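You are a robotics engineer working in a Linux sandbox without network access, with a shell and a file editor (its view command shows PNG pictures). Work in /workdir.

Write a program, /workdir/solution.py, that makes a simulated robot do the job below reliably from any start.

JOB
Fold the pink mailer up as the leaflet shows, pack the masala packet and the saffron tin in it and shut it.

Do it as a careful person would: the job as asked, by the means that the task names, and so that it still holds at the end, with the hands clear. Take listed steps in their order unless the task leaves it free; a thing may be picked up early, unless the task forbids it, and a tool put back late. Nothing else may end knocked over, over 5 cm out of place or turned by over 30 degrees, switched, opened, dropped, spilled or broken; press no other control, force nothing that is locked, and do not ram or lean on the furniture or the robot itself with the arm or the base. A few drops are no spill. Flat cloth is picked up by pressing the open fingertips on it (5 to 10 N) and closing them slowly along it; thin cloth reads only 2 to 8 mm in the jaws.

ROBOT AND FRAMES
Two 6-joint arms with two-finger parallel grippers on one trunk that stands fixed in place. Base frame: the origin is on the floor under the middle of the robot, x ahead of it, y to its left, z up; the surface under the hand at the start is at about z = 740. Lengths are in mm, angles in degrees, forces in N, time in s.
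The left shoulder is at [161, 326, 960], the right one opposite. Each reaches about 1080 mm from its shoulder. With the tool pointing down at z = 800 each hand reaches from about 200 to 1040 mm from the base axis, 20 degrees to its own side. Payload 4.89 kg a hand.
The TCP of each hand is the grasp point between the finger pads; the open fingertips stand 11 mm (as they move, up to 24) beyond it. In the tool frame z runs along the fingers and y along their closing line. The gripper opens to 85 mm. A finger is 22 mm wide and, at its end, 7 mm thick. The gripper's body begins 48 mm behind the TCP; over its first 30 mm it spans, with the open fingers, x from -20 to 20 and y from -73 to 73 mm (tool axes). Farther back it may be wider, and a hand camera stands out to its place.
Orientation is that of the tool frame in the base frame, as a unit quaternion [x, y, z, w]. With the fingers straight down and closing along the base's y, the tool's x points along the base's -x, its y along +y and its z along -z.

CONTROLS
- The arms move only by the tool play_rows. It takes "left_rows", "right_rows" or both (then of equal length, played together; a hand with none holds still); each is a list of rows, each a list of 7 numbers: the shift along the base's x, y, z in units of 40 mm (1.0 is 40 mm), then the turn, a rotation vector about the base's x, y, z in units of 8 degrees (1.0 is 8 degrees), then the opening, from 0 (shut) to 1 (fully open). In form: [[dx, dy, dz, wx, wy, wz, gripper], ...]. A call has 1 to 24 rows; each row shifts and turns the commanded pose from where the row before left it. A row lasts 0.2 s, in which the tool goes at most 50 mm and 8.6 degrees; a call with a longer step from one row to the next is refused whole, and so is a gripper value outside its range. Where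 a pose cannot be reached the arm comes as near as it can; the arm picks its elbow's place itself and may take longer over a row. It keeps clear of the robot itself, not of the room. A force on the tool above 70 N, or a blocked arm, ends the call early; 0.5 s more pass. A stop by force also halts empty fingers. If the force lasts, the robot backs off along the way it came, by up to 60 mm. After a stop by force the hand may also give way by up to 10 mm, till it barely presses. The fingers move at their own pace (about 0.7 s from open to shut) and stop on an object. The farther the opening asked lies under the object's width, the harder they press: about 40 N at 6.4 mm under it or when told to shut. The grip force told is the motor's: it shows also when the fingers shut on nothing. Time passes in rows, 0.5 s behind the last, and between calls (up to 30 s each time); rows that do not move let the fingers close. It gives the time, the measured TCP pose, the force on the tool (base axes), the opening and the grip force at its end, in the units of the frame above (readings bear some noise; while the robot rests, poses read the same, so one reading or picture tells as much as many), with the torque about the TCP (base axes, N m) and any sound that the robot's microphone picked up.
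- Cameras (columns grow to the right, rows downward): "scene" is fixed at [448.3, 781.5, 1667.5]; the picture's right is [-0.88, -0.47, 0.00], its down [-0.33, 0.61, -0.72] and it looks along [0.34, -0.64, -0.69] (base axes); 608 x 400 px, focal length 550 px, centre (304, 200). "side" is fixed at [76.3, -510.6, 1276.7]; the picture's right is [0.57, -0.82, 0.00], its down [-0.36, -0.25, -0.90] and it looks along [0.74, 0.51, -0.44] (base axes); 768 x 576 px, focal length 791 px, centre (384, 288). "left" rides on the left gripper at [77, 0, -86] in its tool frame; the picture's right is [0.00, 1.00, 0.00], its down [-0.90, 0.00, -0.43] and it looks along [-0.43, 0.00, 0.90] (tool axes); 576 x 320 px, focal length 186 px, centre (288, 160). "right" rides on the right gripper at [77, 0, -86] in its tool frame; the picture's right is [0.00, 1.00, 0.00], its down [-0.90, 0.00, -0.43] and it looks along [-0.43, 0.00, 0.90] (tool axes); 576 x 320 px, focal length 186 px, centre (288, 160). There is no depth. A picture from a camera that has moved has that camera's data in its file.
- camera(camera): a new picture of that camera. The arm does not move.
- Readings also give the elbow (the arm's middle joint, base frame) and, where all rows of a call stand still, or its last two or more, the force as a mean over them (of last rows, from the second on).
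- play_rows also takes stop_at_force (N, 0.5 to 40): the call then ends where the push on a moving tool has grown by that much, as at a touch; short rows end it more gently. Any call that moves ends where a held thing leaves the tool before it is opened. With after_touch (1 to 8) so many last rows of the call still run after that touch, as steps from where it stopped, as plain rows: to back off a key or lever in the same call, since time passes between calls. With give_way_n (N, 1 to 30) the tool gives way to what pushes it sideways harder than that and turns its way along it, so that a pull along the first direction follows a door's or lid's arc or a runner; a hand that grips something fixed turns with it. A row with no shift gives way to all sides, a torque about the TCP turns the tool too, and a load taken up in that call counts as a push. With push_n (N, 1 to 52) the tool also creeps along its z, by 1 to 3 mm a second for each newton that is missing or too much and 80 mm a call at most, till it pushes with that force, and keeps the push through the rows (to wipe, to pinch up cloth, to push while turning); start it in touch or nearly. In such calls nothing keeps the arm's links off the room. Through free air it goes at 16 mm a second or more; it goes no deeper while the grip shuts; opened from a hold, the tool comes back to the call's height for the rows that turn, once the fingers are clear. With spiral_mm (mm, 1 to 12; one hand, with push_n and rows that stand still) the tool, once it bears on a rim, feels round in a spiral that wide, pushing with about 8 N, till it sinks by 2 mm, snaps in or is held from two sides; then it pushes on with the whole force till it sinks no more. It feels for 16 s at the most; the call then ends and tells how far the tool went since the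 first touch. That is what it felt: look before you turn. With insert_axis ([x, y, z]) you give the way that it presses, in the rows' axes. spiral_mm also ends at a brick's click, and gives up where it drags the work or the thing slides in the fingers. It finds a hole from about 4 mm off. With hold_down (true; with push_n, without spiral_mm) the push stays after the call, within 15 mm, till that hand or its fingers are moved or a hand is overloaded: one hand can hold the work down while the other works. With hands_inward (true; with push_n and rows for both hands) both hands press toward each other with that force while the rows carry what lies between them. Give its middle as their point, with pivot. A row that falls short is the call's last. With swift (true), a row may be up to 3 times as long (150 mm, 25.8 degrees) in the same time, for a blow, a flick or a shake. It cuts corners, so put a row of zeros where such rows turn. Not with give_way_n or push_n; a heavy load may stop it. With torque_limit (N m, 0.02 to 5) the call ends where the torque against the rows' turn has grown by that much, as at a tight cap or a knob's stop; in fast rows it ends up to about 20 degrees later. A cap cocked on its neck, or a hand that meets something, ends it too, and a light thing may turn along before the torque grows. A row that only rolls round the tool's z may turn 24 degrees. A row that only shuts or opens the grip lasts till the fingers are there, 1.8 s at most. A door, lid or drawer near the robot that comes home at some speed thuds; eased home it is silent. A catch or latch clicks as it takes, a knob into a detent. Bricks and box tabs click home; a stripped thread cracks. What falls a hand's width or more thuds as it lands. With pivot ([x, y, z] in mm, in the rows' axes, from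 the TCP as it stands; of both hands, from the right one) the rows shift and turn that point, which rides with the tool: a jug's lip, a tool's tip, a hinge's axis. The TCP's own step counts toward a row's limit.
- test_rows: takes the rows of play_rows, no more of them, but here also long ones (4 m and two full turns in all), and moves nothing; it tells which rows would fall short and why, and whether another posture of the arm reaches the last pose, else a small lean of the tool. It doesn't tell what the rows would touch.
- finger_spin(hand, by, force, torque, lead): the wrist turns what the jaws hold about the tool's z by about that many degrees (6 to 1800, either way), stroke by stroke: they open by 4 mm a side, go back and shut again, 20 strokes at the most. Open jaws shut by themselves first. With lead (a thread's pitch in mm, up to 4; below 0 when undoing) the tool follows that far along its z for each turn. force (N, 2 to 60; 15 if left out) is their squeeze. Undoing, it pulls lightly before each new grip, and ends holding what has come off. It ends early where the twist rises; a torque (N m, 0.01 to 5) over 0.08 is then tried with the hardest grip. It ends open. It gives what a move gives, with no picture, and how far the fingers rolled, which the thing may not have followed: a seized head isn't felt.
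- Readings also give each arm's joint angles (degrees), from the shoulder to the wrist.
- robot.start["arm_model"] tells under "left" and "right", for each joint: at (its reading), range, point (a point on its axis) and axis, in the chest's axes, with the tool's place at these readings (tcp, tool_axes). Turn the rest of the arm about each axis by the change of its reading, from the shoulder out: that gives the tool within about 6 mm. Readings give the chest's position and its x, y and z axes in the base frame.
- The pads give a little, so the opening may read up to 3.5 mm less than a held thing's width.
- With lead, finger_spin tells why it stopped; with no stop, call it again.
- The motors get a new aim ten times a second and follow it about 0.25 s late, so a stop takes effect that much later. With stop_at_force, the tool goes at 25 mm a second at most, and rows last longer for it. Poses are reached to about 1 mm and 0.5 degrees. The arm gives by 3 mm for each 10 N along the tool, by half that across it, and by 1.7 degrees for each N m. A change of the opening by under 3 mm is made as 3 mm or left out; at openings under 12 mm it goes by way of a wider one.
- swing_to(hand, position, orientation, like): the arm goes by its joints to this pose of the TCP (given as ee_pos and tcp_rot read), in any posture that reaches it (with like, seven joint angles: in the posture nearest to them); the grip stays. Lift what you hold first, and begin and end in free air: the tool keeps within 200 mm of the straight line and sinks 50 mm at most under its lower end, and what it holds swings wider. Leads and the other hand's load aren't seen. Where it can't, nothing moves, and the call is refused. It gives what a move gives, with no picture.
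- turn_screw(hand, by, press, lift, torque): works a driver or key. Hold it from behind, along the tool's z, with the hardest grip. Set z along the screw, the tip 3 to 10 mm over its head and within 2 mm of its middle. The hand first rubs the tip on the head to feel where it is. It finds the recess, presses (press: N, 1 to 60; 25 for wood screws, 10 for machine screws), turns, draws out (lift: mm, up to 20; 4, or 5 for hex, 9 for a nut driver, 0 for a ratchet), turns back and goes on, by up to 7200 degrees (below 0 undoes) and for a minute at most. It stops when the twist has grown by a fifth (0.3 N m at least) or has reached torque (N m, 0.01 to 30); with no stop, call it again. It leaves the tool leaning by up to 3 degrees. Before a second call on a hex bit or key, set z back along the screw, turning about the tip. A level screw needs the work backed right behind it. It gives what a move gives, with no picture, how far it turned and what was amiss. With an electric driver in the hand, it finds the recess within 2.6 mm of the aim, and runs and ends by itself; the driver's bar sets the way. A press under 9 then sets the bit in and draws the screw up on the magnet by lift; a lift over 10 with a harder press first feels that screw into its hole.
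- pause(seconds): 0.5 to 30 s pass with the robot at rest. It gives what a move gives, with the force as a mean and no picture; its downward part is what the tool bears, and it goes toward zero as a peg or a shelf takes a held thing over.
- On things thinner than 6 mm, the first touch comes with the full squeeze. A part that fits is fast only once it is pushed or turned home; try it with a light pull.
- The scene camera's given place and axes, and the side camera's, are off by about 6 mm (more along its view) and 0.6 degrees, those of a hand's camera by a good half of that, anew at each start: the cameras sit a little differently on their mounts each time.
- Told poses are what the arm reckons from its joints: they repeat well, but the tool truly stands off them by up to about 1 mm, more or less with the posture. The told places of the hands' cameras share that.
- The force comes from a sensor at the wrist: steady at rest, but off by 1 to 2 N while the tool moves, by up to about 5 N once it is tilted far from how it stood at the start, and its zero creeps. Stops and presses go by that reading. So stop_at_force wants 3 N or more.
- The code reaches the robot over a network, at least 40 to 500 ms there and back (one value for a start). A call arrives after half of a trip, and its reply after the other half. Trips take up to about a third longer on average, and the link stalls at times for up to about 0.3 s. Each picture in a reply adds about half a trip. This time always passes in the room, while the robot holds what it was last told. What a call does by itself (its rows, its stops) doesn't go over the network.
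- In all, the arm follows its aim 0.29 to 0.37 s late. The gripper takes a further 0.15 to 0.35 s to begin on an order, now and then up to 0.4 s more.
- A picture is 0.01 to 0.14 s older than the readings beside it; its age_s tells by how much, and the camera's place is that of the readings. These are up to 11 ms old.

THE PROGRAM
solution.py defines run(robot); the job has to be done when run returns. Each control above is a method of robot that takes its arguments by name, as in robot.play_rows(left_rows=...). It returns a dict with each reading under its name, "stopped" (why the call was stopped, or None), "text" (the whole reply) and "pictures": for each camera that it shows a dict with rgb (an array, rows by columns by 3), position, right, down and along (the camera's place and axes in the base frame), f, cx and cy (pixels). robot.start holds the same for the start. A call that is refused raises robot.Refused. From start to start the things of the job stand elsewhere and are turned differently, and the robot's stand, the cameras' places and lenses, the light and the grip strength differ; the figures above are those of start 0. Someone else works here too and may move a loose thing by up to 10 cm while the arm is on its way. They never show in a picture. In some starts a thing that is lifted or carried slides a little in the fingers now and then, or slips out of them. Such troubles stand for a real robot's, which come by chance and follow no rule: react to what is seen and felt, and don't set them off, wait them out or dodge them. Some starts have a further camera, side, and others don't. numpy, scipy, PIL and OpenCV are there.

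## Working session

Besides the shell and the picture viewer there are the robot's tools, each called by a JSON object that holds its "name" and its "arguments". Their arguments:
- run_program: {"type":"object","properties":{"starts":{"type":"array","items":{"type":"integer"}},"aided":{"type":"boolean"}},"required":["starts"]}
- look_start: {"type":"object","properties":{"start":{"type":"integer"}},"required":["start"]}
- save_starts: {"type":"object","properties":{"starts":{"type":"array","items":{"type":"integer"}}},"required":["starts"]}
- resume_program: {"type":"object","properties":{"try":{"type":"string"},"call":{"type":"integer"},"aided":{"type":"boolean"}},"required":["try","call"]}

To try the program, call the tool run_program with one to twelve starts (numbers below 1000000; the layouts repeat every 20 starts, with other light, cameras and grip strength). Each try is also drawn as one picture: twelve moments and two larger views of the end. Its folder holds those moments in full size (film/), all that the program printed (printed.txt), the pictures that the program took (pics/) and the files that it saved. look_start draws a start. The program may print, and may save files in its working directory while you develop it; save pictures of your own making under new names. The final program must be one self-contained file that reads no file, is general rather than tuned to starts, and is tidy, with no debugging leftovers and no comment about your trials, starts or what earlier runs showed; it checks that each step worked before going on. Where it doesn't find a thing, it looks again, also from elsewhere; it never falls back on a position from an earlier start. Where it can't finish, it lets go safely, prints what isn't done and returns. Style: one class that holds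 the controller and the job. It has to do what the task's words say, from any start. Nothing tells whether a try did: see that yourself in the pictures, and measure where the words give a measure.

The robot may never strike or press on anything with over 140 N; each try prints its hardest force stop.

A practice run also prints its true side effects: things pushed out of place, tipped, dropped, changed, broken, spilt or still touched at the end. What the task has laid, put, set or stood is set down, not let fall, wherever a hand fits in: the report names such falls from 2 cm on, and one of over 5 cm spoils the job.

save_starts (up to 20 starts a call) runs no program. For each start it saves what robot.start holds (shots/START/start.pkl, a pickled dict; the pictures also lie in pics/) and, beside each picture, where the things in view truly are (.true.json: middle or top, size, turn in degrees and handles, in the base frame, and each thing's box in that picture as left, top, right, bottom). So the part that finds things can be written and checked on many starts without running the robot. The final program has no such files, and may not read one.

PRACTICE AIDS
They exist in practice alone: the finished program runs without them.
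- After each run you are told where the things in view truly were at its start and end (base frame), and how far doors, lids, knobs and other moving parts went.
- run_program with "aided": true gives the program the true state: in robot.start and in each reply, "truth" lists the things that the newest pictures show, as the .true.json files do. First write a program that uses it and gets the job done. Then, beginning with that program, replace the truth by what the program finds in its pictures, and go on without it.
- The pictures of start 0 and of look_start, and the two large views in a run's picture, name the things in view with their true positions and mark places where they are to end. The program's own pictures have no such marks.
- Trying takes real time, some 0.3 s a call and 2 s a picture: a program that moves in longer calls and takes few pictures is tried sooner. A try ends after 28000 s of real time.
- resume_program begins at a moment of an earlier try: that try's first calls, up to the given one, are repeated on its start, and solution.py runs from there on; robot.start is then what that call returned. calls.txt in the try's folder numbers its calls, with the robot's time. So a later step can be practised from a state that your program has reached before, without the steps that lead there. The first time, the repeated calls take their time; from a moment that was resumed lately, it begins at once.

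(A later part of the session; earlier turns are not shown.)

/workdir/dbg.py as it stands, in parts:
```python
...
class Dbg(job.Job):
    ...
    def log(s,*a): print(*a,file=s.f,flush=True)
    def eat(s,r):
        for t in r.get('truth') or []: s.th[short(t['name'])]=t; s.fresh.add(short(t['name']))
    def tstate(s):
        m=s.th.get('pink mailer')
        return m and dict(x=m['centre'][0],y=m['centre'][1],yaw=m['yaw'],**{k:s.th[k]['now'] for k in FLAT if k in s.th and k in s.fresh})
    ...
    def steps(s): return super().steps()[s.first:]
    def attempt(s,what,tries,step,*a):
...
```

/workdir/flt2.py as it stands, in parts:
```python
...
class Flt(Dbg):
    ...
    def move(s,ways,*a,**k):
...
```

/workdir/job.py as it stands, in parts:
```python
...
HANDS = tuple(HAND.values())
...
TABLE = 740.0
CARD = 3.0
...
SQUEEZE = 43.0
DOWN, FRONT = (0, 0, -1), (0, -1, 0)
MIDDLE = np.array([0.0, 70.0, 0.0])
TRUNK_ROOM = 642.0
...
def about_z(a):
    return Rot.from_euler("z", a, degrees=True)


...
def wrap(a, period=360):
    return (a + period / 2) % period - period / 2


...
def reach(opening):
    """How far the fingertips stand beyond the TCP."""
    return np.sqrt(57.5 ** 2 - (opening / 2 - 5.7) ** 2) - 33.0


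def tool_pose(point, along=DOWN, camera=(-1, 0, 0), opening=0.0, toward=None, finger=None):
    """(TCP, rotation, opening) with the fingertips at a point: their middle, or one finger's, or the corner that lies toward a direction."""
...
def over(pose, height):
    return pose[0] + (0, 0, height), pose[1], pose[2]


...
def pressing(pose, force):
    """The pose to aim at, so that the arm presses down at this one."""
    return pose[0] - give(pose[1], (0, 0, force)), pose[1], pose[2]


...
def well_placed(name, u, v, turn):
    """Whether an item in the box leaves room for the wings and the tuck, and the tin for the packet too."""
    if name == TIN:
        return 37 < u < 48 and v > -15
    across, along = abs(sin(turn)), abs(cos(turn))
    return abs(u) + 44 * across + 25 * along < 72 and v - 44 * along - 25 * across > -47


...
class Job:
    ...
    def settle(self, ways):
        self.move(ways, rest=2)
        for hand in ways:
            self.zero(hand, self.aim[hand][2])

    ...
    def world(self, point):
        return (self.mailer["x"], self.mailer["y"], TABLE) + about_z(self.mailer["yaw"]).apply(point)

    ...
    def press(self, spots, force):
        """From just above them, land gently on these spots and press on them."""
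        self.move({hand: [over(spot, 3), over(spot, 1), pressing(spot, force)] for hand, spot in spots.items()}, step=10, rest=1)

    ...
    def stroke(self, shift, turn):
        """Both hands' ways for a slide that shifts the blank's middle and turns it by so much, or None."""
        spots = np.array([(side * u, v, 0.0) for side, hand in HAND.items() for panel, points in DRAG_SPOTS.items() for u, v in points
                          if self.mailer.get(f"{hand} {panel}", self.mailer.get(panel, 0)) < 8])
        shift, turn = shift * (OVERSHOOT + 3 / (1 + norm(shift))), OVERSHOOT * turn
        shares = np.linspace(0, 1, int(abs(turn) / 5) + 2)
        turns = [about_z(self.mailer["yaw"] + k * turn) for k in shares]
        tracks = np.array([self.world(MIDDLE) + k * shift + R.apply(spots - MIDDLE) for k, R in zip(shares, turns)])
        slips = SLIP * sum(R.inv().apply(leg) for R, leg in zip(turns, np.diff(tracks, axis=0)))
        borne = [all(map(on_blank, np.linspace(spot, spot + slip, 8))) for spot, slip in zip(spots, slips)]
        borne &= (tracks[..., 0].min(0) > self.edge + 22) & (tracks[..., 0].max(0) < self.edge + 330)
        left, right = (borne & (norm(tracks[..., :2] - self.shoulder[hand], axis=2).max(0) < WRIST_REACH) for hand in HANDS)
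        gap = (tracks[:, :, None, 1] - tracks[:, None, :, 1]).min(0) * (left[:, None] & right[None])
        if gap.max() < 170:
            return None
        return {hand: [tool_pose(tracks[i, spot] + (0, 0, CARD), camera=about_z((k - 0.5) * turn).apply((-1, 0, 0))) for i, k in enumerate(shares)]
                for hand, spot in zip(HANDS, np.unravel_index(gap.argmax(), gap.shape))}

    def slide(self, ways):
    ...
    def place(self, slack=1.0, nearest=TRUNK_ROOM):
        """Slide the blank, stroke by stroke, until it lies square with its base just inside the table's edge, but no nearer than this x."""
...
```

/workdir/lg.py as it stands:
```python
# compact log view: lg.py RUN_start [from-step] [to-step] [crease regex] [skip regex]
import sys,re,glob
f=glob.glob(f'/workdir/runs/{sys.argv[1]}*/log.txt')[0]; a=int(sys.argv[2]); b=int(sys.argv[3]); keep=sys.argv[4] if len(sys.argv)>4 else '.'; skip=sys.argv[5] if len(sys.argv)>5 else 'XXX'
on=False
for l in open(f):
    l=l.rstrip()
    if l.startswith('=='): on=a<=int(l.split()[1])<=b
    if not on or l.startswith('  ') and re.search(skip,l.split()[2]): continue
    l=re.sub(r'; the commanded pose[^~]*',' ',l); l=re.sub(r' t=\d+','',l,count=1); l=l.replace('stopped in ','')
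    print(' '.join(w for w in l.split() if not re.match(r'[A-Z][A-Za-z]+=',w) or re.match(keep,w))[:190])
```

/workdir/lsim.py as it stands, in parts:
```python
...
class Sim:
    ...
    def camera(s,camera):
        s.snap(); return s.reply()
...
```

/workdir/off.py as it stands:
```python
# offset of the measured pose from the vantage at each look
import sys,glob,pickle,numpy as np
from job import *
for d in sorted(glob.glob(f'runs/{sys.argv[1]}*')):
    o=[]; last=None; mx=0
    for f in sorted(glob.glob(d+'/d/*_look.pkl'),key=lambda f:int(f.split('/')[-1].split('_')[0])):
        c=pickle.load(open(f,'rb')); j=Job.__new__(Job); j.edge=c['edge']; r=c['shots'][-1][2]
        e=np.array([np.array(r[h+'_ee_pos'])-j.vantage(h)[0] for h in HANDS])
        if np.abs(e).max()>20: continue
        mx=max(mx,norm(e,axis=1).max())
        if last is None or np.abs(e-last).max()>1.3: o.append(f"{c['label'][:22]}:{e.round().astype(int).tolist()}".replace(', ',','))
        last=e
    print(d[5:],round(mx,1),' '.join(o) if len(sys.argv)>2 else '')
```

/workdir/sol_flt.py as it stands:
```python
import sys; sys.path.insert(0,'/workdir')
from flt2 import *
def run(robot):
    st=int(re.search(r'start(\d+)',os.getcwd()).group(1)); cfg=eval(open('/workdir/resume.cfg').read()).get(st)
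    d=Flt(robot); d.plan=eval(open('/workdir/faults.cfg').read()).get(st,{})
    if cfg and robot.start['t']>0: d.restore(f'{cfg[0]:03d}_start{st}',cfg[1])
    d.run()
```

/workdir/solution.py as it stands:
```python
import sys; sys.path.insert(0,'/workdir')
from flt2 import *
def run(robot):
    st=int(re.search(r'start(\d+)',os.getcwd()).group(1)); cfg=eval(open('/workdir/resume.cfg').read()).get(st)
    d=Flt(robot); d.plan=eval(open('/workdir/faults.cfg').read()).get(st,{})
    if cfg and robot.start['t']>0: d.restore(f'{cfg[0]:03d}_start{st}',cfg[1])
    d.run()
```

```bash
cd /workdir && python3 sm.py 045 | cut -c1-900; python3 lg.py 045_start67 10 10 'Rwa|Rri|Rli' | cut -c1-200 | head -20;  python3 lg.py 045_start65 10 10 'XX' | cut -c1-200 | head; python3 off.py 045
```

```text
045_start63 fails {1: 1, 12: 4, 13: 1} walls ['88', '86'] seats 6 err [2.3, 0.7, 0.7]
    [9] SHOVE 10 -60 60 | [10]#c 251 raise_flap34 True 0.47 true 85.2 | [10]  Stuck the mailer has been moved | [11]  Stuck INJECTED square_walls | [12] DROP 135 | saf [14.2 18.2 1. ] true [14.2 17.6 12. ] -45 | saf [44.9 20.4 2.6] true [45. 19.7 12. ] -46 | mas [-18.8  1.2 -0.2] true [-18.2  2.6 12. ] 0 | [13] SHOVE 14 85 40 | [14]#c 581 crease_tuck76 True 0.43 true 96.4 | [14]  Stuck the mailer has been moved
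045_start64 fails {1: 1, 12: 2, 13: 3} walls ['89', '88'] seats 6 err [2.5, 2.0, 0.5]
    [10] SHOVE 11 -70 60 | [11]#c 219 square_walls29 True 0.42 true 93.3 | [11]  Stuck the mailer has been moved | saf [14.3 15.  3.6] true [13.7 17. 12. ] -44 | saf [45.7 21.1 2.3] true [45.4 21.8 12. ] -44 | [13] DROP -125 | mas [-17.4  2.4  0.3] true [-18.2  4.1 12. ] -1 | [15] SHOVE 16 -80 40 | [16]#c 503 press_lid63 True 0.55 true 87.3 | [16]  Stuck the mailer has been moved
045_start65 fails {1: 1, 2: 1} walls None seats 0 err [1.5, 0.8, 0.5]
    [9] SHOVE 10 70 40 | [9]  236 t=372 shove L(70,48,3) F(-1,-0,3) w0.0 STOP stopped in row 9 (left hand): the force on the tool passed its limit at 70 N (th
045_start66 fails {1: 1} walls ['88', '87'] seats 0 err [3.0, 1.2, 0.6]
    [11]  Stuck INJECTED roll_wall | [11]  Stuck the long walls do not stand upright | [11]  Stuck the left wall's tabs do not click
045_start67 fails {12: 5, 13: 10} walls ['88', '86'] seats 6 err [3.1, 1.4, 0.6]
    [10]  230 t=289 slide L(-23,17,3) F(-0,-1,4) w0.0 R(191,43,2) F(-1,-3,4) w0.0 STOP stopped in row 4 (right hand): the force on the too | [10]  Stuck stopped in row 4 (right hand): the force on the tool passed its limit at 70 N (the readings are from | [11]  Stuck INJECTED roll_wall | [12] DROP 88 | [12]  440 t=564 pick R(171,-6,2) F(-0,-0,0) w39.6 STOP stopped in row 3 (right hand): the held thing left the tool; the commanded pose | saf [14.8 22.8 4.3] true [14.1 21.6 12. ] -4 | saf [39.4 26.  4.9] true [38.5 24.6 12. ] -3 | [13] DROP 20 | mas [-0.4 -1.6 15.3] true [ 0.4 -2.7 23. ] 16 | mas [-3.6 -0.7 19.8] true [-2.9 -1.9 21. ] 21 | mas [ 0.1 -2.5 21.9] true [-2. -1. 12.] 22 | [13]  601 t=758 drag L(0,8,76) F(1,1,-0) w0.0 STOP stopped in row 4 (left hand): the held thing left the tool; the commanded pose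 is n | mas [-16.1  1.3 18.9] true [-17.2  2.8 12. ] 19 | mas [-16.2  0.7 18.4] 
045_start68 fails {2: 1, 12: 2, 13: 2} walls ['89', '88'] seats 6 err [1.8, 0.6, 0.6]
    [11]  Stuck INJECTED hold_wall | [12] DROP -10 | saf [-9.8 -8.1 3.4] true [-9.9 -8.4 12. ] -3 | saf [47.6 21.4 3.1] true [48.3 19.7 12. ] -3 | [13] DROP -70 | mas [-25.4 -9.  -0.5] true [-25.7 -7.2 12. ] -0 | mas [-18.9  3.7 -0.9] true [-18.6  4.5 12. ] -1
== 10 raise the right wall call 223 real 323
224 slide L(-24,1,34) F(-0,0,0) w0.0 R(191,31,33) F(1,0,-0) w0.0 ~
#c 228 slide32 False 0.97 true 1.6
229 slide L(-24,0,2) F(-2,-3,15) w0.0 R(191,30,2) F(1,-3,12) w0.0 ~
230 slide L(-23,17,3) F(-0,-1,4) w0.0 R(191,43,2) F(-1,-3,4) w0.0 STOP row 4 (right hand): the force on the tool passed its limit at 70 N (the readings are from after the stop) ~
!! Stuck row 4 (right hand): the force on the tool passed its limit at 70 N (the readings are from after the stop)
231 back_off L(-23,15,72) F(-0,0,-0) w0.0 ~
232 back_off L(-23,15,199) F(-0,0,-0) w0.0 ~
233 back_off R(191,44,71) F(0,1,-1) w0.0 ~
234 back_off R(191,44,200) F(1,0,-1) w0.0 ~
235 look L(-164,-72,211) F(1,-0,0) w0.0 R(156,-80,212) F(-1,-1,0) w0.0 ~
#239 (1.2s) look33 in 40.4 y -1.5 yaw -89.4 err(-1.1,-0.5,-0.4)
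240 slide L(-24,0,33) F(0,0,0) w0.0 R(191,30,33) F(0,0,0) w0.0 ~
#c 244 slide34 False 0.97 true 2.0
245 slide L(-24,1,3) F(-2,-3,13) w0.0 R(191,30,2) F(1,-4,14) w0.0 ~
246 slide L(-25,-13,3) F(0,5,11) w0.0 R(190,15,2) F(1,5,12) w0.0 ~
247 slide L(-25,-16,133) F(0,1,-0) w0.0 R(190,12,133) F(0,-0,-1) w0.0 ~
248 look L(-162,-89,210) F(1,-1,1) w0.0 R(157,-93,210) F(-1,0,-0) w0.0 ~
#252 (1.2s) look35 in 30.5 y -1.1 yaw -89.8 err(-1.0,-1.1,0.2)
253 slide L(-24,-0,33) F(-0,0,-0) w0.0 R(191,31,33) F(0,-0,-0) w0.0 ~
045_start63 2.3 
045_start64 2.0 
045_start65 1.6 
045_start66 1.8 
045_start67 2.4 
045_start68 2.3 
```

```bash
cd /workdir && grep -E "^#[0-9]" runs/045_start67/log.txt | sed -n '/^#18/,/^#26/p' | cut -c1-170 | head -8; grep -E "^  (22[0-9]|23[01]) " runs/045_start67/log.txt | cut -c1-260; sed -n '229,232p' runs/045_start67/calls.txt | cut -c1-600; python3 lg.py 045_start65 9 10 'XX' | tail -8 | cut -c1-200;  sed -n '235,238p' runs/045_start65/calls.txt | cut -c1-400
```

```text
#18 survey1 in 237.2 y 26.7 yaw 57.5 err(-0.3,-0.3,0.5)
#31 (0.3s) look3 in 195.3 y -44.8 yaw 58.3 err(-1.2,-0.8,0.3)
#44 (0.3s) look5 in 171.9 y -74.7 yaw 15.5 err(-0.6,-0.7,0.5)
#58 (0.4s) look7 in 136.4 y -76.7 yaw -22.7 err(-1.1,-0.7,0.3)
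#72 (0.4s) look9 in 78.9 y -20.9 yaw -79.6 err(-1.6,-0.9,0.4)
#85 (0.3s) look11 in 23.5 y -2.9 yaw -88.7 err(-1.0,-0.9,0.3)
#98 (0.3s) look13 in 20.3 y -0.2 yaw -89.8 err(-1.2,-1.2,0.2)
#118 (1.4s) look16 in 21.4 y -0.9 yaw -89.6 err(-3.1,-0.9,0.4) BA=16/16
  224 t=285 slide L(-24,1,34) F(-0,0,0) w0.0 R(191,31,33) F(1,0,-0) w0.0 ~ FR=59 BA=55 Lfrea=81 Lbaea=82 Lwa=47 Rfrea=80 Rbaea=81
  229 t=288 slide L(-24,0,2) F(-2,-3,15) w0.0 R(191,30,2) F(1,-3,12) w0.0 ~ FR=59 BA=55 Lfrea=81 Lbaea=82 Lwa=47 Rfrea=80 Rbaea=81
  230 t=289 slide L(-23,17,3) F(-0,-1,4) w0.0 R(191,43,2) F(-1,-3,4) w0.0 STOP stopped in row 4 (right hand): the force on the tool passed its limit at 70 N (the readings are from after the stop); the commanded pose is now the measured one ~ FR=59 BA=55 Lfrea=
  231 t=291 back_off L(-23,15,72) F(-0,0,-0) w0.0 ~ FR=59 BA=55 Lfrea=81 Lbaea=82 Lwa=44 Rfrea=80 Rbaea=81
229 288.0 s play_rows
230 289.2 s play_rows
231 290.8 s play_rows
232 293.0 s play_rows
229 look L(-160,-77,210) F(-1,-1,-0) w0.0 R(160,-76,210) F(-1,-1,0) w0.0 ~
#233 (1.2s) look31 in 27.7 y 0.2 yaw -90.7 err(0.2,0.2,0.3)
!! SHOVE 10 70 40
234 shove L(-13,-1,33) F(0,0,1) w0.0 ~
235 shove L(-13,-0,2) F(-2,-3,14) w0.0 ~
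236 shove L(70,48,3) F(-1,-0,3) w0.0 STOP row 9 (left hand): the force on the tool passed its limit at 70 N (the readings are from after the stop) ~
237 back_off L(68,48,72) F(-0,0,0) w0.0 ~
238 back_off L(69,47,200) F(-0,1,1) w0.0 ~
235 369.6 s play_rows
236 372.2 s play_rows
237 374.0 s play_rows
238 376.4 s play_rows
```

```bash
cd /workdir && python3 lg.py 045_start67 9 9 'Lwa' | cut -c1-160; grep -h "passed its limit" runs/0[34]*/log.txt | grep -v "^!!" | cut -c1-150; for f in $(grep -l "passed its limit" runs/0[34]*/log.txt); do echo $f; grep -B2 "^ .*passed its limit" $f | cut -c1-110; done
```

```text
== 9 raise the left wall call 203 real 298
204 hold_base L(-203,-75,99) F(1,-0,2) w0.0 R(21,15,96) F(-0,-0,-0) w0.0 ~
#c 208 raise_flap29 False 0.96 true 1.9
209 hold_base R(21,15,31) F(-0,0,1) w0.0 ~
210 hold_base R(20,16,3) F(3,-6,22) w0.0 ~
#c 214 raise_flap30 False 0.95 true 1.9
215 raise_flap L(-202,-37,-27) F(1,-0,2) w0.0 R(20,16,3) F(2,-5,22) w0.0 ~
216 raise_flap L(-79,-37,113) F(-0,-1,3) w0.0 R(20,16,3) F(3,-5,22) w0.0 ~ Lwa=96
217 raise_flap L(-182,-80,173) F(1,-1,2) w0.0 R(20,16,3) F(3,-4,22) w0.0 ~ Lwa=47
218 raise_flap R(20,16,103) F(-0,-1,-0) w0.0 ~
219 look L(-164,-70,210) F(1,-1,1) w0.0 R(156,-79,210) F(-1,-1,0) w0.0 ~ Lwa=47
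#223 (1.5s) look31 in 25.1 y -1.6 yaw -88.4 err(-0.4,-0.6,-0.4) Lwa=46/47
  55 t=76 slide L(-246,-83,2) F(0,0,2) w0.0 R(46,124,4) F(-1,-1,3) w0.0 | stops so far: 1, the hardest at 70 N STOP stopped in row 6 (left hand): the 
  44 t=54 slide L(-113,-174,0) F(1,-2,4) w0.0 R(204,35,3) F(-0,-0,2) w0.0 STOP stopped in row 23 (left hand): the force on the tool passed its limit a
  59 t=71 slide L(-191,30,3) F(-0,-1,1) w0.0 R(191,31,3) F(-0,-0,2) w0.0 STOP stopped in row 4 (left hand): the force on the tool passed its limit at 
  497 t=562 drag L(-91,6,60) F(-1,-1,3) w10.1 STOP stopped in row 7 (left hand): the force on the tool passed its limit at 70 N (the readings are from
  236 t=372 shove L(70,48,3) F(-1,-0,3) w0.0 STOP stopped in row 9 (left hand): the force on the tool passed its limit at 70 N (the readings are from 
  230 t=289 slide L(-23,17,3) F(-0,-1,4) w0.0 R(191,43,2) F(-1,-3,4) w0.0 STOP stopped in row 4 (right hand): the force on the tool passed its limit a
runs/035_start30/log.txt
#c 53 slide6 0.97>0.97 shift 0.5 true 1.1 err(-0.0,-0.3,-0.2)
  54 t=74 slide L(-191,-30,2) F(-0,-2,13) w0.0 R(102,177,3) F(2,-3,14) w0.0
  55 t=76 slide L(-246,-83,2) F(0,0,2) w0.0 R(46,124,4) F(-1,-1,3) w0.0 | stops so far: 1, the hardest at 70 N
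runs/042_start52/log.txt
#c 42 slide4 False 0.96 true 1.7
  43 t=49 slide L(-191,30,3) F(1,-3,12) w0.0 R(190,30,3) F(2,-2,14) w0.0
  44 t=54 slide L(-113,-174,0) F(1,-2,4) w0.0 R(204,35,3) F(-0,-0,2) w0.0 STOP stopped in row 23 (left hand): 
--
  54 t=69 slide L(-191,30,32) F(-0,-0,0) w0.0 R(191,30,32) F(-0,-0,0) w0.0
#c 58 slide6 False 0.98 true 1.3
  59 t=71 slide L(-191,30,3) F(-0,-1,1) w0.0 R(191,31,3) F(-0,-0,2) w0.0 STOP stopped in row 4 (left hand): th
runs/044_start59/log.txt
  492 t=559 look L(-162,-121,210) F(-1,0,-0) w0.0 R(160,-125,209) F(1,1,1) w0.0 ~ FR=90 Lfrea=90 Lwa=90 Lri=89
#496 (1.1s) look64 in 71.8 y 1.1 yaw -89.4 err(1.3,0.1,0.6) FR=89/90 BA=90/89 Lfrea=86/90 Lbaea=88 Lwa=89/90 L
  497 t=562 drag L(-91,6,60) F(-1,-1,3) w10.1 STOP stopped in row 7 (left hand): the force on the tool passed 
runs/045_start65/log.txt
  234 t=367 shove L(-13,-1,33) F(0,0,1) w0.0 ~ FR=61 BA=57 Lfrea=81 Lbaea=83 Lwa=45 Rfrea=81 Rbaea=81
  235 t=370 shove L(-13,-0,2) F(-2,-3,14) w0.0 ~ FR=61 BA=57 Lfrea=81 Lbaea=83 Lwa=45 Rfrea=81 Rbaea=81
  236 t=372 shove L(70,48,3) F(-1,-0,3) w0.0 STOP stopped in row 9 (left hand): the force on the tool passed i
runs/045_start67/log.txt
#c 228 slide32 False 0.97 true 1.6
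  229 t=288 slide L(-24,0,2) F(-2,-3,15) w0.0 R(191,30,2) F(1,-3,12) w0.0 ~ FR=59 BA=55 Lfrea=81 Lbaea=82 Lwa=
  230 t=289 slide L(-23,17,3) F(-0,-1,4) w0.0 R(191,43,2) F(-1,-3,4) w0.0 STOP stopped in row 4 (right hand): 
```

```bash
cd /workdir && cat > exp_slide.py <<'E'
import sys; sys.path.insert(0,'/workdir')
from dbg import *
MODES={'vert':(0,0),'pitch':(8,0),'corner':(8,5)}
def leaned(p,mode):
    a,b=MODES[mode]
    if not a and not b: return p
    R=p[1]; tip=p[0]+R.apply((0,0,reach(0))); z=R.apply((0,0,1))-np.tan(np.radians(a))*R.apply((1,0,0))+np.tan(np.radians(b))*R.apply((0,1,0))
    return tool_pose(tip,z,R.apply((1,0,0)),toward=DOWN)
def run(robot):
    d=Dbg(robot); d.dump=lambda *a,**k: d.shots.clear()
    for st in d.steps()[:3]: d.attempt(*st)
    d.edge+=60; d.place(3); d.edge-=60
    rng=np.random.default_rng(int(re.search(r'start(\d+)',os.getcwd()).group(1))); stops={m:0 for m in MODES}; eff={m:[] for m in MODES}; t0=time.time(); i=0; last=None
    while time.time()-t0<1500:
        mode=list(MODES)[i%3]; i+=1; t=d.tstate(); d.mailer.update(x=t['x'],y=t['y'],yaw=t['yaw']); m0=d.world(MIDDLE)
        shift=np.array([d.edge+160+rng.uniform(-20,20),rng.uniform(-15,15),TABLE])-m0; turn=wrap(-90+rng.uniform(-4,4)-t['yaw'])
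        ways=d.stroke(shift,turn)
        if ways is None: continue
        ways={h:[leaned(p,mode) for p in w] for h,w in ways.items()}
        try:
            ph='over'; d.move({h:[over(d.aim[h],0),over(w[0],14)] for h,w in ways.items()})
            if i%10==1: d.settle({h:over(w[0],14) for h,w in ways.items()})
            ph='press'; d.press({h:w[0] for h,w in ways.items()},12)
            ph='slide'; d.move({h:[pressing(p,12) for p in w[1:]] for h,w in ways.items()},step=14,rest=1)
            ph='lift'; d.move({h:over(w[-1],14) for h,w in ways.items()})
            t=d.tstate(); d.mailer.update(x=t['x'],y=t['y'],yaw=t['yaw']); eff[mode].append((d.world(MIDDLE)-m0)@shift/(shift@shift))
        except Stuck as e:
            stops[mode]+=1; d.log('!!',mode,ph,e); d.move({h:over(d.aim[h],20) for h in HANDS})
        if i%40==0: d.eat(robot.camera(camera='scene'))
    print(i,stops,{m:round(float(np.median(e)),2) for m,e in eff.items()})
    d.move({h:over(d.aim[h],150) for h in HANDS})
E
cp exp_slide.py solution.py; python3 -c "import solution"
```

```text
(no output)
```

{"name": "run_program", "arguments": {"starts": [64,68,66,44], "aided": true}}

```text
start 64: the program ran to its end; ended at 1942 s after 1400 calls; force stops 0; side effects: none; picture: runs/046_start64/film.png
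truly, at the start (base frame, mm): pink mailer middle [734.0, -31.0, 741.0], turned -73.0 degrees; masala packet middle [805.0, 284.0, 749.0], turned 86.0 degrees; pink mailer inside top [738.0, -30.0, 743.0], turned -73.0 degrees; saffron tin middle [905.0, -335.0, 749.0], turned -39.0 degrees; pink mailer right front ear middle [684.0, -160.0, 741.0], turned to -0.0 degrees (shut 90.0, open 0.0); pink mailer front wall middle [651.0, -56.0, 741.0], turned to 0.0 degrees (shut 90.0, open 0.0); pink mailer right wall top middle [779.0, -181.0, 741.0], turned to 0.0 degrees (shut 90.0, open 0.0); pink mailer right inner wall middle [789.0, -215.0, 741.0], turned to 0.0 degrees (shut 90.0, open 0.0); pink mailer right outer wall middle [769.0, -147.0, 741.0], turned to -0.0 degrees (shut 90.0, open 0.0)
truly, at the end (base frame, mm): pink mailer middle [712.0, 11.0, 742.0], turned -92.0 degrees; masala packet middle [807.0, 325.0, 749.0], turned 30.0 degrees; pink mailer inside top [716.0, 11.0, 743.0], turned -92.0 degrees; saffron tin middle [905.0, -335.0, 749.0], turned -39.0 degrees; pink mailer left inner wall middle [719.0, 203.0, 742.0], turned to 0.1 degrees (shut 90.0, open 0.0); pink mailer right inner wall middle [705.0, -181.0, 742.0], turned to 0.1 degrees (shut 90.0, open 0.0); pink mailer right wall top middle [706.0, -146.0, 742.0], turned to -0.1 degrees (shut 90.0, open 0.0); pink mailer left wall top middle [718.0, 168.0, 742.0], turned to -0.1 degrees (shut 90.0, open 0.0); pink mailer right outer wall middle [707.0, -110.0, 742.0], turned to -0.0 degrees (shut 90.0, open 0.0); pink mailer left outer wall middle [717.0, 132.0, 742.0], turned to 0.0 degrees (shut 90.0, open 0.0); pink mailer right back ear middle [793.0, -101.0, 742.0], turned to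 0.1 degrees (shut 90.0, open 0.0); pink mailer left front ear middle [631.0, 123.0, 742.0], turned to 0.1 degrees (shut 90.0, open 0.0); pink mailer right front ear middle [623.0, -94.0, 742.0], turned to 0.1 degrees (shut 90.0, open 0.0); pink mailer left back ear middle [801.0, 117.0, 742.0], turned to 0.1 degrees (shut 90.0, open 0.0); pink mailer right lid wing middle [880.0, -96.0, 742.0], turned to 0.1 degrees (shut 90.0, open 0.0); pink mailer back wall middle [799.0, 8.0, 742.0], turned to -0.0 degrees (shut 90.0, open 0.0)
truly, parts that move: pink mailer right front ear turns from 90 (shut) to 0 (open) degrees: -0 at the start, -0 to 0.1 on the way, 0.1 at the end; pink mailer front wall turns from 90 (shut) to 0 (open) degrees: 0 at the start, 0 to 0.1 on the way, 0.1 at the end; pink mailer right wall top turns from 90 (shut) to 0 (open) degrees: 0 at the start, -0.4 to 0 on the way, -0.1 at the end; pink mailer right inner wall turns from 90 (shut) to 0 (open) degrees: 0 at the start, 0 to 0.5 on the way, 0.1 at the end; pink mailer right outer wall turns from 90 (shut) to 0 (open) degrees: -0 at the start, -0.1 to -0 on the way, -0 at the end; pink mailer left wall top turns from 90 (shut) to 0 (open) degrees: 0 at the start, -0.4 to 0 on the way, -0.1 at the end; pink mailer left inner wall turns from 90 (shut) to 0 (open) degrees: 0 at the start, 0 to 0.4 on the way, 0.1 at the end; pink mailer left outer wall turns from 90 (shut) to 0 (open) degrees: -0 at the start, -0.1 to -0 on the way, 0 at the end
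327 {'vert': 0, 'pitch': 0, 'corner': 0} {'vert': 1.04, 'pitch': 1.04, 'corner': 1.08}

start 68: the program ran to its end; ended at 1973 s after 1350 calls; force stops 5, the hardest at 70 N; side effects: none; picture: runs/046_start68/film.png
truly, at the start (base frame, mm): pink mailer middle [728.0, 59.0, 741.0], turned -81.0 degrees; masala packet middle [708.0, 436.0, 749.0], turned -122.0 degrees; pink mailer inside top [732.0, 60.0, 743.0], turned -81.0 degrees; saffron tin middle [791.0, -247.0, 749.0], turned 7.0 degrees; pink mailer left inner wall middle [698.0, 249.0, 741.0], turned to 0.0 degrees (shut 90.0, open 0.0); pink mailer left wall top middle [703.0, 214.0, 741.0], turned to 0.0 degrees (shut 90.0, open 0.0); pink mailer right inner wall middle [758.0, -131.0, 741.0], turned to 0.0 degrees (shut 90.0, open 0.0); pink mailer left outer wall middle [709.0, 178.0, 741.0], turned to -0.0 degrees (shut 90.0, open 0.0); pink mailer left front ear middle [627.0, 153.0, 741.0], turned to -0.0 degrees (shut 90.0, open 0.0); pink mailer right wall top middle [752.0, -96.0, 741.0], turned to 0.0 degrees (shut 90.0, open 0.0); pink mailer left back ear middle [795.0, 180.0, 741.0], turned to 0.0 degrees (shut 90.0, open 0.0); pink mailer right outer wall middle [747.0, -61.0, 741.0], turned to -0.0 degrees (shut 90.0, open 0.0); pink mailer right front ear middle [661.0, -62.0, 741.0], turned to -0.0 degrees (shut 90.0, open 0.0); pink mailer right back ear middle [829.0, -35.0, 741.0], turned to 0.0 degrees (shut 90.0, open 0.0); pink mailer left lid wing middle [881.0, 185.0, 741.0], turned to 0.0 degrees (shut 90.0, open 0.0); pink mailer front wall middle [643.0, 46.0, 741.0], turned to 0.0 degrees (shut 90.0, open 0.0)
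truly, at the end (base frame, mm): pink mailer middle [647.0, -9.0, 742.0], turned -87.0 degrees; masala packet middle [708.0, 436.0, 749.0], turned -122.0 degrees; pink mailer inside top [651.0, -9.0, 743.0], turned -87.0 degrees; saffron tin middle [788.0, -326.0, 749.0], turned 6.0 degrees; pink mailer left inner wall middle [637.0, 183.0, 742.0], turned to 0.1 degrees (shut 90.0, open 0.0); pink mailer right inner wall middle [656.0, -201.0, 742.0], turned to 0.1 degrees (shut 90.0, open 0.0); pink mailer left wall top middle [639.0, 148.0, 742.0], turned to -0.1 degrees (shut 90.0, open 0.0); pink mailer right wall top middle [655.0, -166.0, 742.0], turned to -0.1 degrees (shut 90.0, open 0.0); pink mailer left outer wall middle [641.0, 112.0, 742.0], turned to 0.0 degrees (shut 90.0, open 0.0); pink mailer right outer wall middle [653.0, -130.0, 742.0], turned to 0.0 degrees (shut 90.0, open 0.0); pink mailer right back ear middle [737.0, -114.0, 742.0], turned to 0.1 degrees (shut 90.0, open 0.0); pink mailer left back ear middle [727.0, 104.0, 742.0], turned to 0.1 degrees (shut 90.0, open 0.0); pink mailer left front ear middle [557.0, 95.0, 742.0], turned to 0.1 degrees (shut 90.0, open 0.0); pink mailer right front ear middle [567.0, -122.0, 742.0], turned to 0.1 degrees (shut 90.0, open 0.0); pink mailer right lid wing middle [823.0, -102.0, 742.0], turned to 0.1 degrees (shut 90.0, open 0.0); pink mailer left lid wing middle [813.0, 100.0, 742.0], turned to 0.1 degrees (shut 90.0, open 0.0)
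truly, parts that move: pink mailer left inner wall turns from 90 (shut) to 0 (open) degrees: 0 at the start, 0 to 0.5 on the way, 0.1 at the end; pink mailer left wall top turns from 90 (shut) to 0 (open) degrees: 0 at the start, -0.4 to 0 on the way, -0.1 at the end; pink mailer right inner wall turns from 90 (shut) to 0 (open) degrees: 0 at the start, 0 to 0.5 on the way, 0.1 at the end; pink mailer left outer wall turns from 90 (shut) to 0 (open) degrees: -0 at the start, -0.1 to -0 on the way, 0 at the end; pink mailer left front ear turns from 90 (shut) to 0 (open) degrees: -0 at the start, -0 to 0.2 on the way, 0.1 at the end; pink mailer right wall top turns from 90 (shut) to 0 (open) degrees: 0 at the start, -0.5 to 0 on the way, -0.1 at the end; pink mailer left back ear turns from 90 (shut) to 0 (open) degrees: 0 at the start, 0 to 0.1 on the way, 0.1 at the end; pink mailer right outer wall turns from 90 (shut) to 0 (open) degrees: -0 at the start, -0.2 to -0 on the way, 0 at the end
315 {'vert': 2, 'pitch': 3, 'corner': 0} {'vert': 1.03, 'pitch': 1.04, 'corner': 1.08}

start 66: the program ran to its end; ended at 1945 s after 1384 calls; force stops 2, the hardest at 70 N; side effects: none; picture: runs/046_start66/film.png
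truly, at the start (base frame, mm): pink mailer middle [744.0, 56.0, 741.0], turned -123.0 degrees; masala packet middle [719.0, 286.0, 749.0], turned -35.0 degrees; pink mailer inside top [747.0, 53.0, 743.0], turned -123.0 degrees; saffron tin middle [838.0, -333.0, 749.0], turned 179.0 degrees; pink mailer right inner wall middle [638.0, -105.0, 741.0], turned to 0.0 degrees (shut 90.0, open 0.0); pink mailer right wall top middle [658.0, -75.0, 741.0], turned to 0.0 degrees (shut 90.0, open 0.0); pink mailer right outer wall middle [677.0, -45.0, 741.0], turned to -0.0 degrees (shut 90.0, open 0.0); pink mailer right back ear middle [755.0, -82.0, 741.0], turned to 0.0 degrees (shut 90.0, open 0.0); pink mailer right front ear middle [613.0, 12.0, 741.0], turned to -0.0 degrees (shut 90.0, open 0.0); pink mailer right lid wing middle [831.0, -123.0, 741.0], turned to 0.0 degrees (shut 90.0, open 0.0); pink mailer left front ear middle [733.0, 193.0, 741.0], turned to -0.0 degrees (shut 90.0, open 0.0); pink mailer front wall middle [672.0, 103.0, 741.0], turned to 0.0 degrees (shut 90.0, open 0.0); pink mailer back wall middle [816.0, 8.0, 741.0], turned to -0.0 degrees (shut 90.0, open 0.0); pink mailer left wall top middle [831.0, 186.0, 741.0], turned to 0.0 degrees (shut 90.0, open 0.0); pink mailer left outer wall middle [811.0, 157.0, 741.0], turned to -0.0 degrees (shut 90.0, open 0.0); pink mailer left inner wall middle [850.0, 216.0, 741.0], turned to 0.0 degrees (shut 90.0, open 0.0)
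truly, at the end (base frame, mm): pink mailer middle [641.0, 7.0, 742.0], turned -88.0 degrees; masala packet middle [718.0, 343.0, 749.0], turned -30.0 degrees; pink mailer inside top [645.0, 7.0, 743.0], turned -88.0 degrees; saffron tin middle [838.0, -333.0, 749.0], turned 179.0 degrees; pink mailer left inner wall middle [636.0, 199.0, 742.0], turned to 0.2 degrees (shut 90.0, open 0.0); pink mailer left wall top middle [637.0, 163.0, 742.0], turned to -0.2 degrees (shut 90.0, open 0.0); pink mailer right inner wall middle [647.0, -186.0, 742.0], turned to 0.2 degrees (shut 90.0, open 0.0); pink mailer right wall top middle [646.0, -150.0, 742.0], turned to -0.2 degrees (shut 90.0, open 0.0); pink mailer left outer wall middle [638.0, 127.0, 742.0], turned to 0.0 degrees (shut 90.0, open 0.0); pink mailer right outer wall middle [645.0, -114.0, 742.0], turned to 0.0 degrees (shut 90.0, open 0.0); pink mailer right back ear middle [729.0, -100.0, 742.0], turned to 0.1 degrees (shut 90.0, open 0.0); pink mailer left back ear middle [724.0, 118.0, 742.0], turned to 0.1 degrees (shut 90.0, open 0.0); pink mailer left front ear middle [554.0, 113.0, 742.0], turned to 0.1 degrees (shut 90.0, open 0.0); pink mailer right front ear middle [559.0, -105.0, 742.0], turned to 0.1 degrees (shut 90.0, open 0.0); pink mailer right lid wing middle [816.0, -90.0, 742.0], turned to 0.1 degrees (shut 90.0, open 0.0); pink mailer left lid wing middle [810.0, 112.0, 742.0], turned to 0.1 degrees (shut 90.0, open 0.0)
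truly, parts that move: pink mailer right inner wall turns from 90 (shut) to 0 (open) degrees: 0 at the start, 0 to 0.5 on the way, 0.2 at the end; pink mailer right wall top turns from 90 (shut) to 0 (open) degrees: 0 at the start, -0.4 to 0 on the way, -0.2 at the end; pink mailer right outer wall turns from 90 (shut) to 0 (open) degrees: -0 at the start, -0.1 to -0 on the way, 0 at the end; pink mailer right back ear turns from 90 (shut) to 0 (open) degrees: 0 at the start, 0 to 0.1 on the way, 0.1 at the end; pink mailer right front ear turns from 90 (shut) to 0 (open) degrees: -0 at the start, -0 to 0.1 on the way, 0.1 at the end; pink mailer right lid wing turns from 90 (shut) to 0 (open) degrees: 0 at the start, 0 to 0.1 on the way, 0.1 at the end; pink mailer left front ear turns from 90 (shut) to 0 (open) degrees: -0 at the start, -0 to 0.1 on the way, 0.1 at the end; pink mailer front wall turns from 90 (shut) to 0 (open) degrees: 0 at the start, 0 to 0.1 on the way, 0.1 at the end
320 {'vert': 1, 'pitch': 1, 'corner': 0} {'vert': 0.99, 'pitch': 1.01, 'corner': 1.01}

start 44: the program ran to its end; ended at 1980 s after 1329 calls; force stops 1, the hardest at 70 N; side effects: none; picture: runs/046_start44/film.png
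truly, at the start (base frame, mm): pink mailer middle [734.0, -31.0, 741.0], turned -73.0 degrees; masala packet middle [805.0, 284.0, 749.0], turned 86.0 degrees; pink mailer inside top [738.0, -30.0, 743.0], turned -73.0 degrees; saffron tin middle [905.0, -335.0, 749.0], turned -39.0 degrees; pink mailer left inner wall middle [679.0, 153.0, 741.0], turned to 0.0 degrees (shut 90.0, open 0.0); pink mailer left wall top middle [689.0, 119.0, 741.0], turned to 0.0 degrees (shut 90.0, open 0.0); pink mailer right front ear middle [684.0, -160.0, 741.0], turned to -0.0 degrees (shut 90.0, open 0.0); pink mailer right inner wall middle [789.0, -215.0, 741.0], turned to 0.0 degrees (shut 90.0, open 0.0); pink mailer left outer wall middle [699.0, 85.0, 741.0], turned to -0.0 degrees (shut 90.0, open 0.0); pink mailer right wall top middle [779.0, -181.0, 741.0], turned to 0.0 degrees (shut 90.0, open 0.0); pink mailer left back ear middle [784.0, 97.0, 741.0], turned to 0.0 degrees (shut 90.0, open 0.0); pink mailer left front ear middle [621.0, 48.0, 741.0], turned to -0.0 degrees (shut 90.0, open 0.0); pink mailer right outer wall middle [769.0, -147.0, 741.0], turned to -0.0 degrees (shut 90.0, open 0.0); pink mailer left lid wing middle [869.0, 115.0, 741.0], turned to 0.0 degrees (shut 90.0, open 0.0); pink mailer front wall middle [651.0, -56.0, 741.0], turned to 0.0 degrees (shut 90.0, open 0.0); pink mailer back wall middle [817.0, -6.0, 741.0], turned to -0.0 degrees (shut 90.0, open 0.0)
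truly, at the end (base frame, mm): pink mailer middle [725.0, -6.0, 742.0], turned -91.0 degrees; masala packet middle [808.0, 325.0, 749.0], turned 30.0 degrees; pink mailer inside top [729.0, -6.0, 743.0], turned -91.0 degrees; saffron tin middle [905.0, -335.0, 749.0], turned -39.0 degrees; pink mailer left inner wall middle [730.0, 186.0, 742.0], turned to 0.2 degrees (shut 90.0, open 0.0); pink mailer left wall top middle [729.0, 151.0, 742.0], turned to -0.2 degrees (shut 90.0, open 0.0); pink mailer right inner wall middle [721.0, -198.0, 742.0], turned to 0.2 degrees (shut 90.0, open 0.0); pink mailer right wall top middle [721.0, -163.0, 742.0], turned to -0.2 degrees (shut 90.0, open 0.0); pink mailer left outer wall middle [728.0, 115.0, 742.0], turned to 0.0 degrees (shut 90.0, open 0.0); pink mailer right outer wall middle [722.0, -127.0, 742.0], turned to 0.0 degrees (shut 90.0, open 0.0); pink mailer right back ear middle [808.0, -117.0, 742.0], turned to 0.1 degrees (shut 90.0, open 0.0); pink mailer left front ear middle [643.0, 105.0, 742.0], turned to 0.1 degrees (shut 90.0, open 0.0); pink mailer left back ear middle [813.0, 101.0, 742.0], turned to 0.1 degrees (shut 90.0, open 0.0); pink mailer right front ear middle [638.0, -112.0, 742.0], turned to 0.1 degrees (shut 90.0, open 0.0); pink mailer right lid wing middle [894.0, -111.0, 742.0], turned to 0.1 degrees (shut 90.0, open 0.0); pink mailer back wall middle [812.0, -8.0, 742.0], turned to -0.0 degrees (shut 90.0, open 0.0)
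truly, parts that move: pink mailer left inner wall turns from 90 (shut) to 0 (open) degrees: 0 at the start, 0 to 0.6 on the way, 0.2 at the end; pink mailer left wall top turns from 90 (shut) to 0 (open) degrees: 0 at the start, -0.5 to 0 on the way, -0.2 at the end; pink mailer right front ear turns from 90 (shut) to 0 (open) degrees: -0 at the start, -0 to 0.1 on the way, 0.1 at the end; pink mailer right inner wall turns from 90 (shut) to 0 (open) degrees: 0 at the start, 0 to 0.5 on the way, 0.2 at the end; pink mailer left outer wall turns from 90 (shut) to 0 (open) degrees: -0 at the start, -0.1 to -0 on the way, 0 at the end; pink mailer right wall top turns from 90 (shut) to 0 (open) degrees: 0 at the start, -0.5 to 0 on the way, -0.2 at the end; pink mailer left back ear turns from 90 (shut) to 0 (open) degrees: 0 at the start, 0 to 0.1 on the way, 0.1 at the end; pink mailer left front ear turns from 90 (shut) to 0 (open) degrees: -0 at the start, -0 to 0.2 on the way, 0.1 at the end
310 {'vert': 1, 'pitch': 0, 'corner': 0} {'vert': 1.02, 'pitch': 1.02, 'corner': 1.03}
```

```bash
cd /workdir; for f in runs/046*/log.txt; do grep -B2 "^!! [vp]" $f | cut -c1-150 | grep -v "^--"; done | sed 's/the force on the tool.*//' 
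```

```text
  483 t=717 run L(-191,30,3) F(-1,-3,11) w0.0 R(192,-29,3) F(1,-4,13) w0.0
  484 t=719 run L(-193,42,3) F(-1,0,1) w0.0 R(189,-18,3) F(0,-2,2) w0.0 STOP stopped in row 3 (right hand): 
!! vert slide stopped in row 3 (right hand): 
  328 t=441 run L(-191,-19,4) F(-0,-3,14) w0.0 R(191,41,4) F(1,-3,13) w0.0
  329 t=442 run L(-198,6,4) F(1,-2,5) w0.0 R(186,61,4) F(2,-1,3) w0.0 STOP stopped in row 4 (left hand): 
!! pitch slide stopped in row 4 (left hand): 
  607 t=841 run L(-191,-30,2) F(-1,-3,14) w0.0 R(191,-31,2) F(1,-4,14) w0.0
  608 t=843 run L(-208,-5,3) F(0,0,3) w0.0 R(174,-19,3) F(-1,-1,4) w0.0 STOP stopped in row 4 (left hand): 
!! vert slide stopped in row 4 (left hand): 
  401 t=576 run L(-190,41,4) F(-1,-2,14) w0.0 R(190,-19,4) F(-0,-4,16) w0.0
  402 t=578 run L(-167,52,4) F(1,-0,1) w0.0 R(217,3,4) F(1,-1,3) w0.0 STOP stopped in row 5 (right hand): 
!! pitch slide stopped in row 5 (right hand): 
  458 t=661 run L(-191,-30,2) F(-1,-3,15) w0.0 R(191,29,2) F(1,-3,12) w0.0
  459 t=662 run L(-208,4,3) F(-0,0,0) w0.0 R(173,62,2) F(-1,1,2) w0.0 STOP stopped in row 5 (left hand): 
!! vert slide stopped in row 5 (left hand): 
  524 t=758 run L(-192,-19,4) F(-1,-3,15) w0.0 R(191,41,3) F(2,-3,14) w0.0
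  525 t=759 run L(-195,8,4) F(1,-0,5) w0.0 R(190,57,4) F(0,0,5) w0.0 STOP stopped in row 4 (left hand): 
!! pitch slide stopped in row 4 (left hand): 
  963 t=1408 run L(-191,-30,2) F(-2,-3,14) w0.0 R(191,-30,2) F(2,-4,14) w0.0
  964 t=1409 run L(-200,-15,3) F(-0,-2,5) w0.0 R(181,-23,2) F(-1,1,3) w0.0 STOP stopped in row 4 (left hand): 
!! vert slide stopped in row 4 (left hand): 
  1250 t=1833 run L(-191,40,4) F(-1,-3,14) w0.0 R(192,-19,4) F(1,-3,12) w0.0
  1251 t=1834 run L(-195,54,4) F(-1,1,2) w0.0 R(188,-2,4) F(0,-2,2) w0.0 STOP stopped in row 4 (right hand): 
!! pitch slide stopped in row 4 (right hand): 
```

```bash
cd /workdir && python3 lg.py 045_start67 13 13 'XX' 'look|withdraw|peek|lift' | grep -v "^#[0-9c]" | cut -c1-130 | head -60; grep "#i peek mas" runs/045_start67/log.txt | cut -c1-100
```

```text
== 13 pack the packet call 526 real 661
#i peek mas None true [-455.9 97.8 9. ] -31 tilt 0
537 bring L(-452,98,135) F(0,1,-1) w80.7 ~
538 pick L(-453,98,60) F(-0,1,0) w80.7 ~
543 pick L(-455,99,27) F(-0,-0,-0) w80.7 ~
544 pick L(-455,98,5) F(1,1,0) w80.7 ~
545 pick L(-455,100,3) F(-1,-1,11) w50.1 ~
546 bring L(-3,-5,96) F(-0,1,-1) w50.1 ~
547 bring L(20,-5,96) F(0,1,-1) w50.1 ~
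!! DROP 20
548 bring L(20,-6,99) F(0,1,-0) w62.1 ~
549 bring L(20,-5,95) F(0,0,-0) w42.9 ~
!! check failed
#i peek mas [-0.4 -1.6 15.3] true [ 0.4 -2.7 23. ] 16 tilt 26
562 steady R(118,-5,97) F(-1,0,-1) w0.0 ~
563 steady R(94,-5,78) F(0,0,-0) w0.0 ~
564 steady R(92,-5,65) F(1,-4,13) w0.0 ~
565 drag L(-1,9,75) F(0,0,1) w0.0 R(93,-4,64) F(1,-1,12) w0.0 ~
566 drag L(-0,10,38) F(0,1,2) w0.0 STOP row 5 (left hand): the force on the tool changed by as much as was asked ~
567 drag L(-20,13,30) F(5,-5,18) w0.0 ~
568 drag L(-22,13,155) F(1,0,-0) w0.0 ~
569 pack R(93,-4,164) F(0,-0,-1) w0.0 ~
!! check failed
#i peek mas [-3.6 -0.7 19.8] true [-2.9 -1.9 21. ] 21 tilt 22
580 steady R(119,-6,97) F(0,-0,-1) w0.0 ~
581 steady R(94,-5,79) F(-0,0,0) w0.0 ~
582 steady R(93,-5,65) F(1,-1,12) w0.0 ~
583 drag L(-5,9,75) F(0,1,1) w0.0 R(93,-4,64) F(2,-0,11) w0.0 ~
584 drag L(-4,10,52) F(1,0,3) w0.0 STOP row 4 (left hand): the force on the tool changed by as much as was asked ~
585 drag L(-16,18,41) F(14,0,34) w0.0 ~
586 drag L(-22,12,154) F(-0,0,0) w0.0 ~
587 pack R(93,-4,164) F(0,-0,0) w0.0 ~
!! check failed
#i peek mas [ 0.1 -2.5 21.9] true [-2. -1. 12.] 22 tilt 0
598 steady R(119,-5,96) F(-0,0,1) w0.0 ~
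599 steady R(93,-5,79) F(-0,1,-1) w0.0 ~
600 steady R(93,-5,65) F(0,-3,13) w0.0 ~
601 drag L(0,8,76) F(1,1,-0) w0.0 STOP row 4 (left hand): the held thing left the tool ~
602 drag L(1,8,75) F(0,1,-0) w0.0 R(93,-4,65) F(1,-3,12) w0.0 ~
603 drag L(1,7,31) F(1,-0,3) w0.0 R(93,-4,65) F(0,-2,12) w0.0 ~
604 drag L(1,8,25) F(-1,-0,9) w0.0 R(93,-4,65) F(0,-2,12) w0.0 ~
605 drag L(-19,14,25) F(5,-3,9) w0.0 R(93,-4,65) F(1,-2,11) w0.0 ~
606 drag L(-22,13,154) F(0,1,-1) w0.0 R(93,-3,65) F(1,-1,11) w0.0 ~
607 pack R(93,-5,159) F(-0,-0,-1) w0.0 ~
!! check failed
#i peek mas [-16.1 1.3 18.9] true [-17.2 2.8 12. ] 19 tilt 0
618 steady R(118,-5,96) F(-1,0,0) w0.0 ~
619 steady R(93,-5,79) F(0,-0,0) w0.0 ~
620 steady R(92,-5,65) F(1,-2,13) w0.0 ~
621 drag L(-19,12,76) F(0,-0,1) w0.0 R(93,-4,64) F(1,0,11) w0.0 ~
622 drag L(-18,12,32) F(0,-1,3) w0.0 R(93,-4,64) F(1,1,11) w0.0 ~
623 drag L(-19,12,25) F(1,-1,8) w0.0 R(93,-4,64) F(1,1,11) w0.0 ~
624 drag L(-21,14,25) F(4,-3,8) w0.0 R(93,-4,64) F(1,1,11) w0.0 ~
625 drag L(-22,14,155) F(-0,1,-1) w0.0 R(93,-4,64) F(2,1,10) w0.0 ~
626 pack R(92,-5,158) F(0,-0,-0) w0.0 ~
!! check failed
#i peek mas [-16.2 0.7 18.4] true [-17.8 2.1 12. ] 20 tilt 0
637 steady R(118,-5,97) F(-0,-0,-0) w0.0 ~
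638 steady R(93,-5,78) F(0,0,-0) w0.0 ~
639 steady R(92,-5,65) F(1,-3,13) w0.0 ~
#i peek mas None true [-455.9   97.8    9. ] -31 tilt 0
#i peek mas [-0.4 -1.6 15.3] true [ 0.4 -2.7 23. ] 16 tilt 26
#i peek mas [-3.6 -0.7 19.8] true [-2.9 -1.9 21. ] 21 tilt 22
#i peek mas [ 0.1 -2.5 21.9] true [-2. -1. 12.] 22 tilt 0
#i peek mas [-16.1   1.3  18.9] true [-17.2   2.8  12. ] 19 tilt 0
#i peek mas [-16.2   0.7  18.4] true [-17.8   2.1  12. ] 20 tilt 0
#i peek mas [-16.3   0.2  17.5] true [-17.9   2.3  12. ] 19 tilt 0
#i peek mas [-16.2   0.4  17.8] true [-17.4   2.5  12. ] 19 tilt 0
#i peek mas [-16.2   0.5  17.5] true [-18.2   3.   12. ] 20 tilt 0
#i peek mas [-16.1   0.3  17.6] true [-17.5   2.3  12. ] 19 tilt 0
```

```bash
cd /workdir && python3 - <<'E'
s=open('job.py').read()
def rep(a,b,n=1):
    global s
    assert s.count(a)==n,(a,s.count(a)); s=s.replace(a,b)
rep('''        return {hand: [tool_pose(tracks[i, spot] + (0, 0, CARD), camera=about_z((k - 0.5) * turn).apply((-1, 0, 0))) for i, k in enumerate(shares)]
                for hand, spot in zip(HANDS, np.unravel_index(gap.argmax(), gap.shape))}
''','''        axes = [about_z((k - 0.5) * turn).apply([ON_CORNER, (-1, 0, 0)]) for k in shares]
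        return {hand: [tool_pose(point + (0, 0, CARD), *axis, toward=DOWN) for point, axis in zip(tracks[:, spot], axes)]
                for hand, spot in zip(HANDS, np.unravel_index(gap.argmax(), gap.shape))}
''')
rep('''DOWN, FRONT = (0, 0, -1), (0, -1, 0)
''','''DOWN, FRONT, ON_CORNER = (0, 0, -1), (0, -1, 0), (0.14, 0.087, -1)
''')
rep('''v - 44 * along - 25 * across > -47
''','''v - 44 * along - 25 * across > -47 - 9 * across
''')
open('job.py','w').write(s)
E
cat > faults.cfg <<'E'
{69:{13:('drop',-45),15:('stuck','fold_wings',4,0.4)},
 70:{12:('drop',65),13:('drop',-95)}}
E
cp sol_flt.py solution.py; python3 -c "import solution"; timeout 200 python3 pm.py 2>&1 | tail -5
```

```text
    j=M(dict(x=c[0],y=c[1],yaw=yaw),e); ok=j.place() or j.place(); res.append((ok,j.n,j.off))
                                           ~~~~~~~^^
  File "/workdir/job.py", line 814, in place
    raise Stuck("the blank does not come to the table's edge")
job.Stuck: the blank does not come to the table's edge
```

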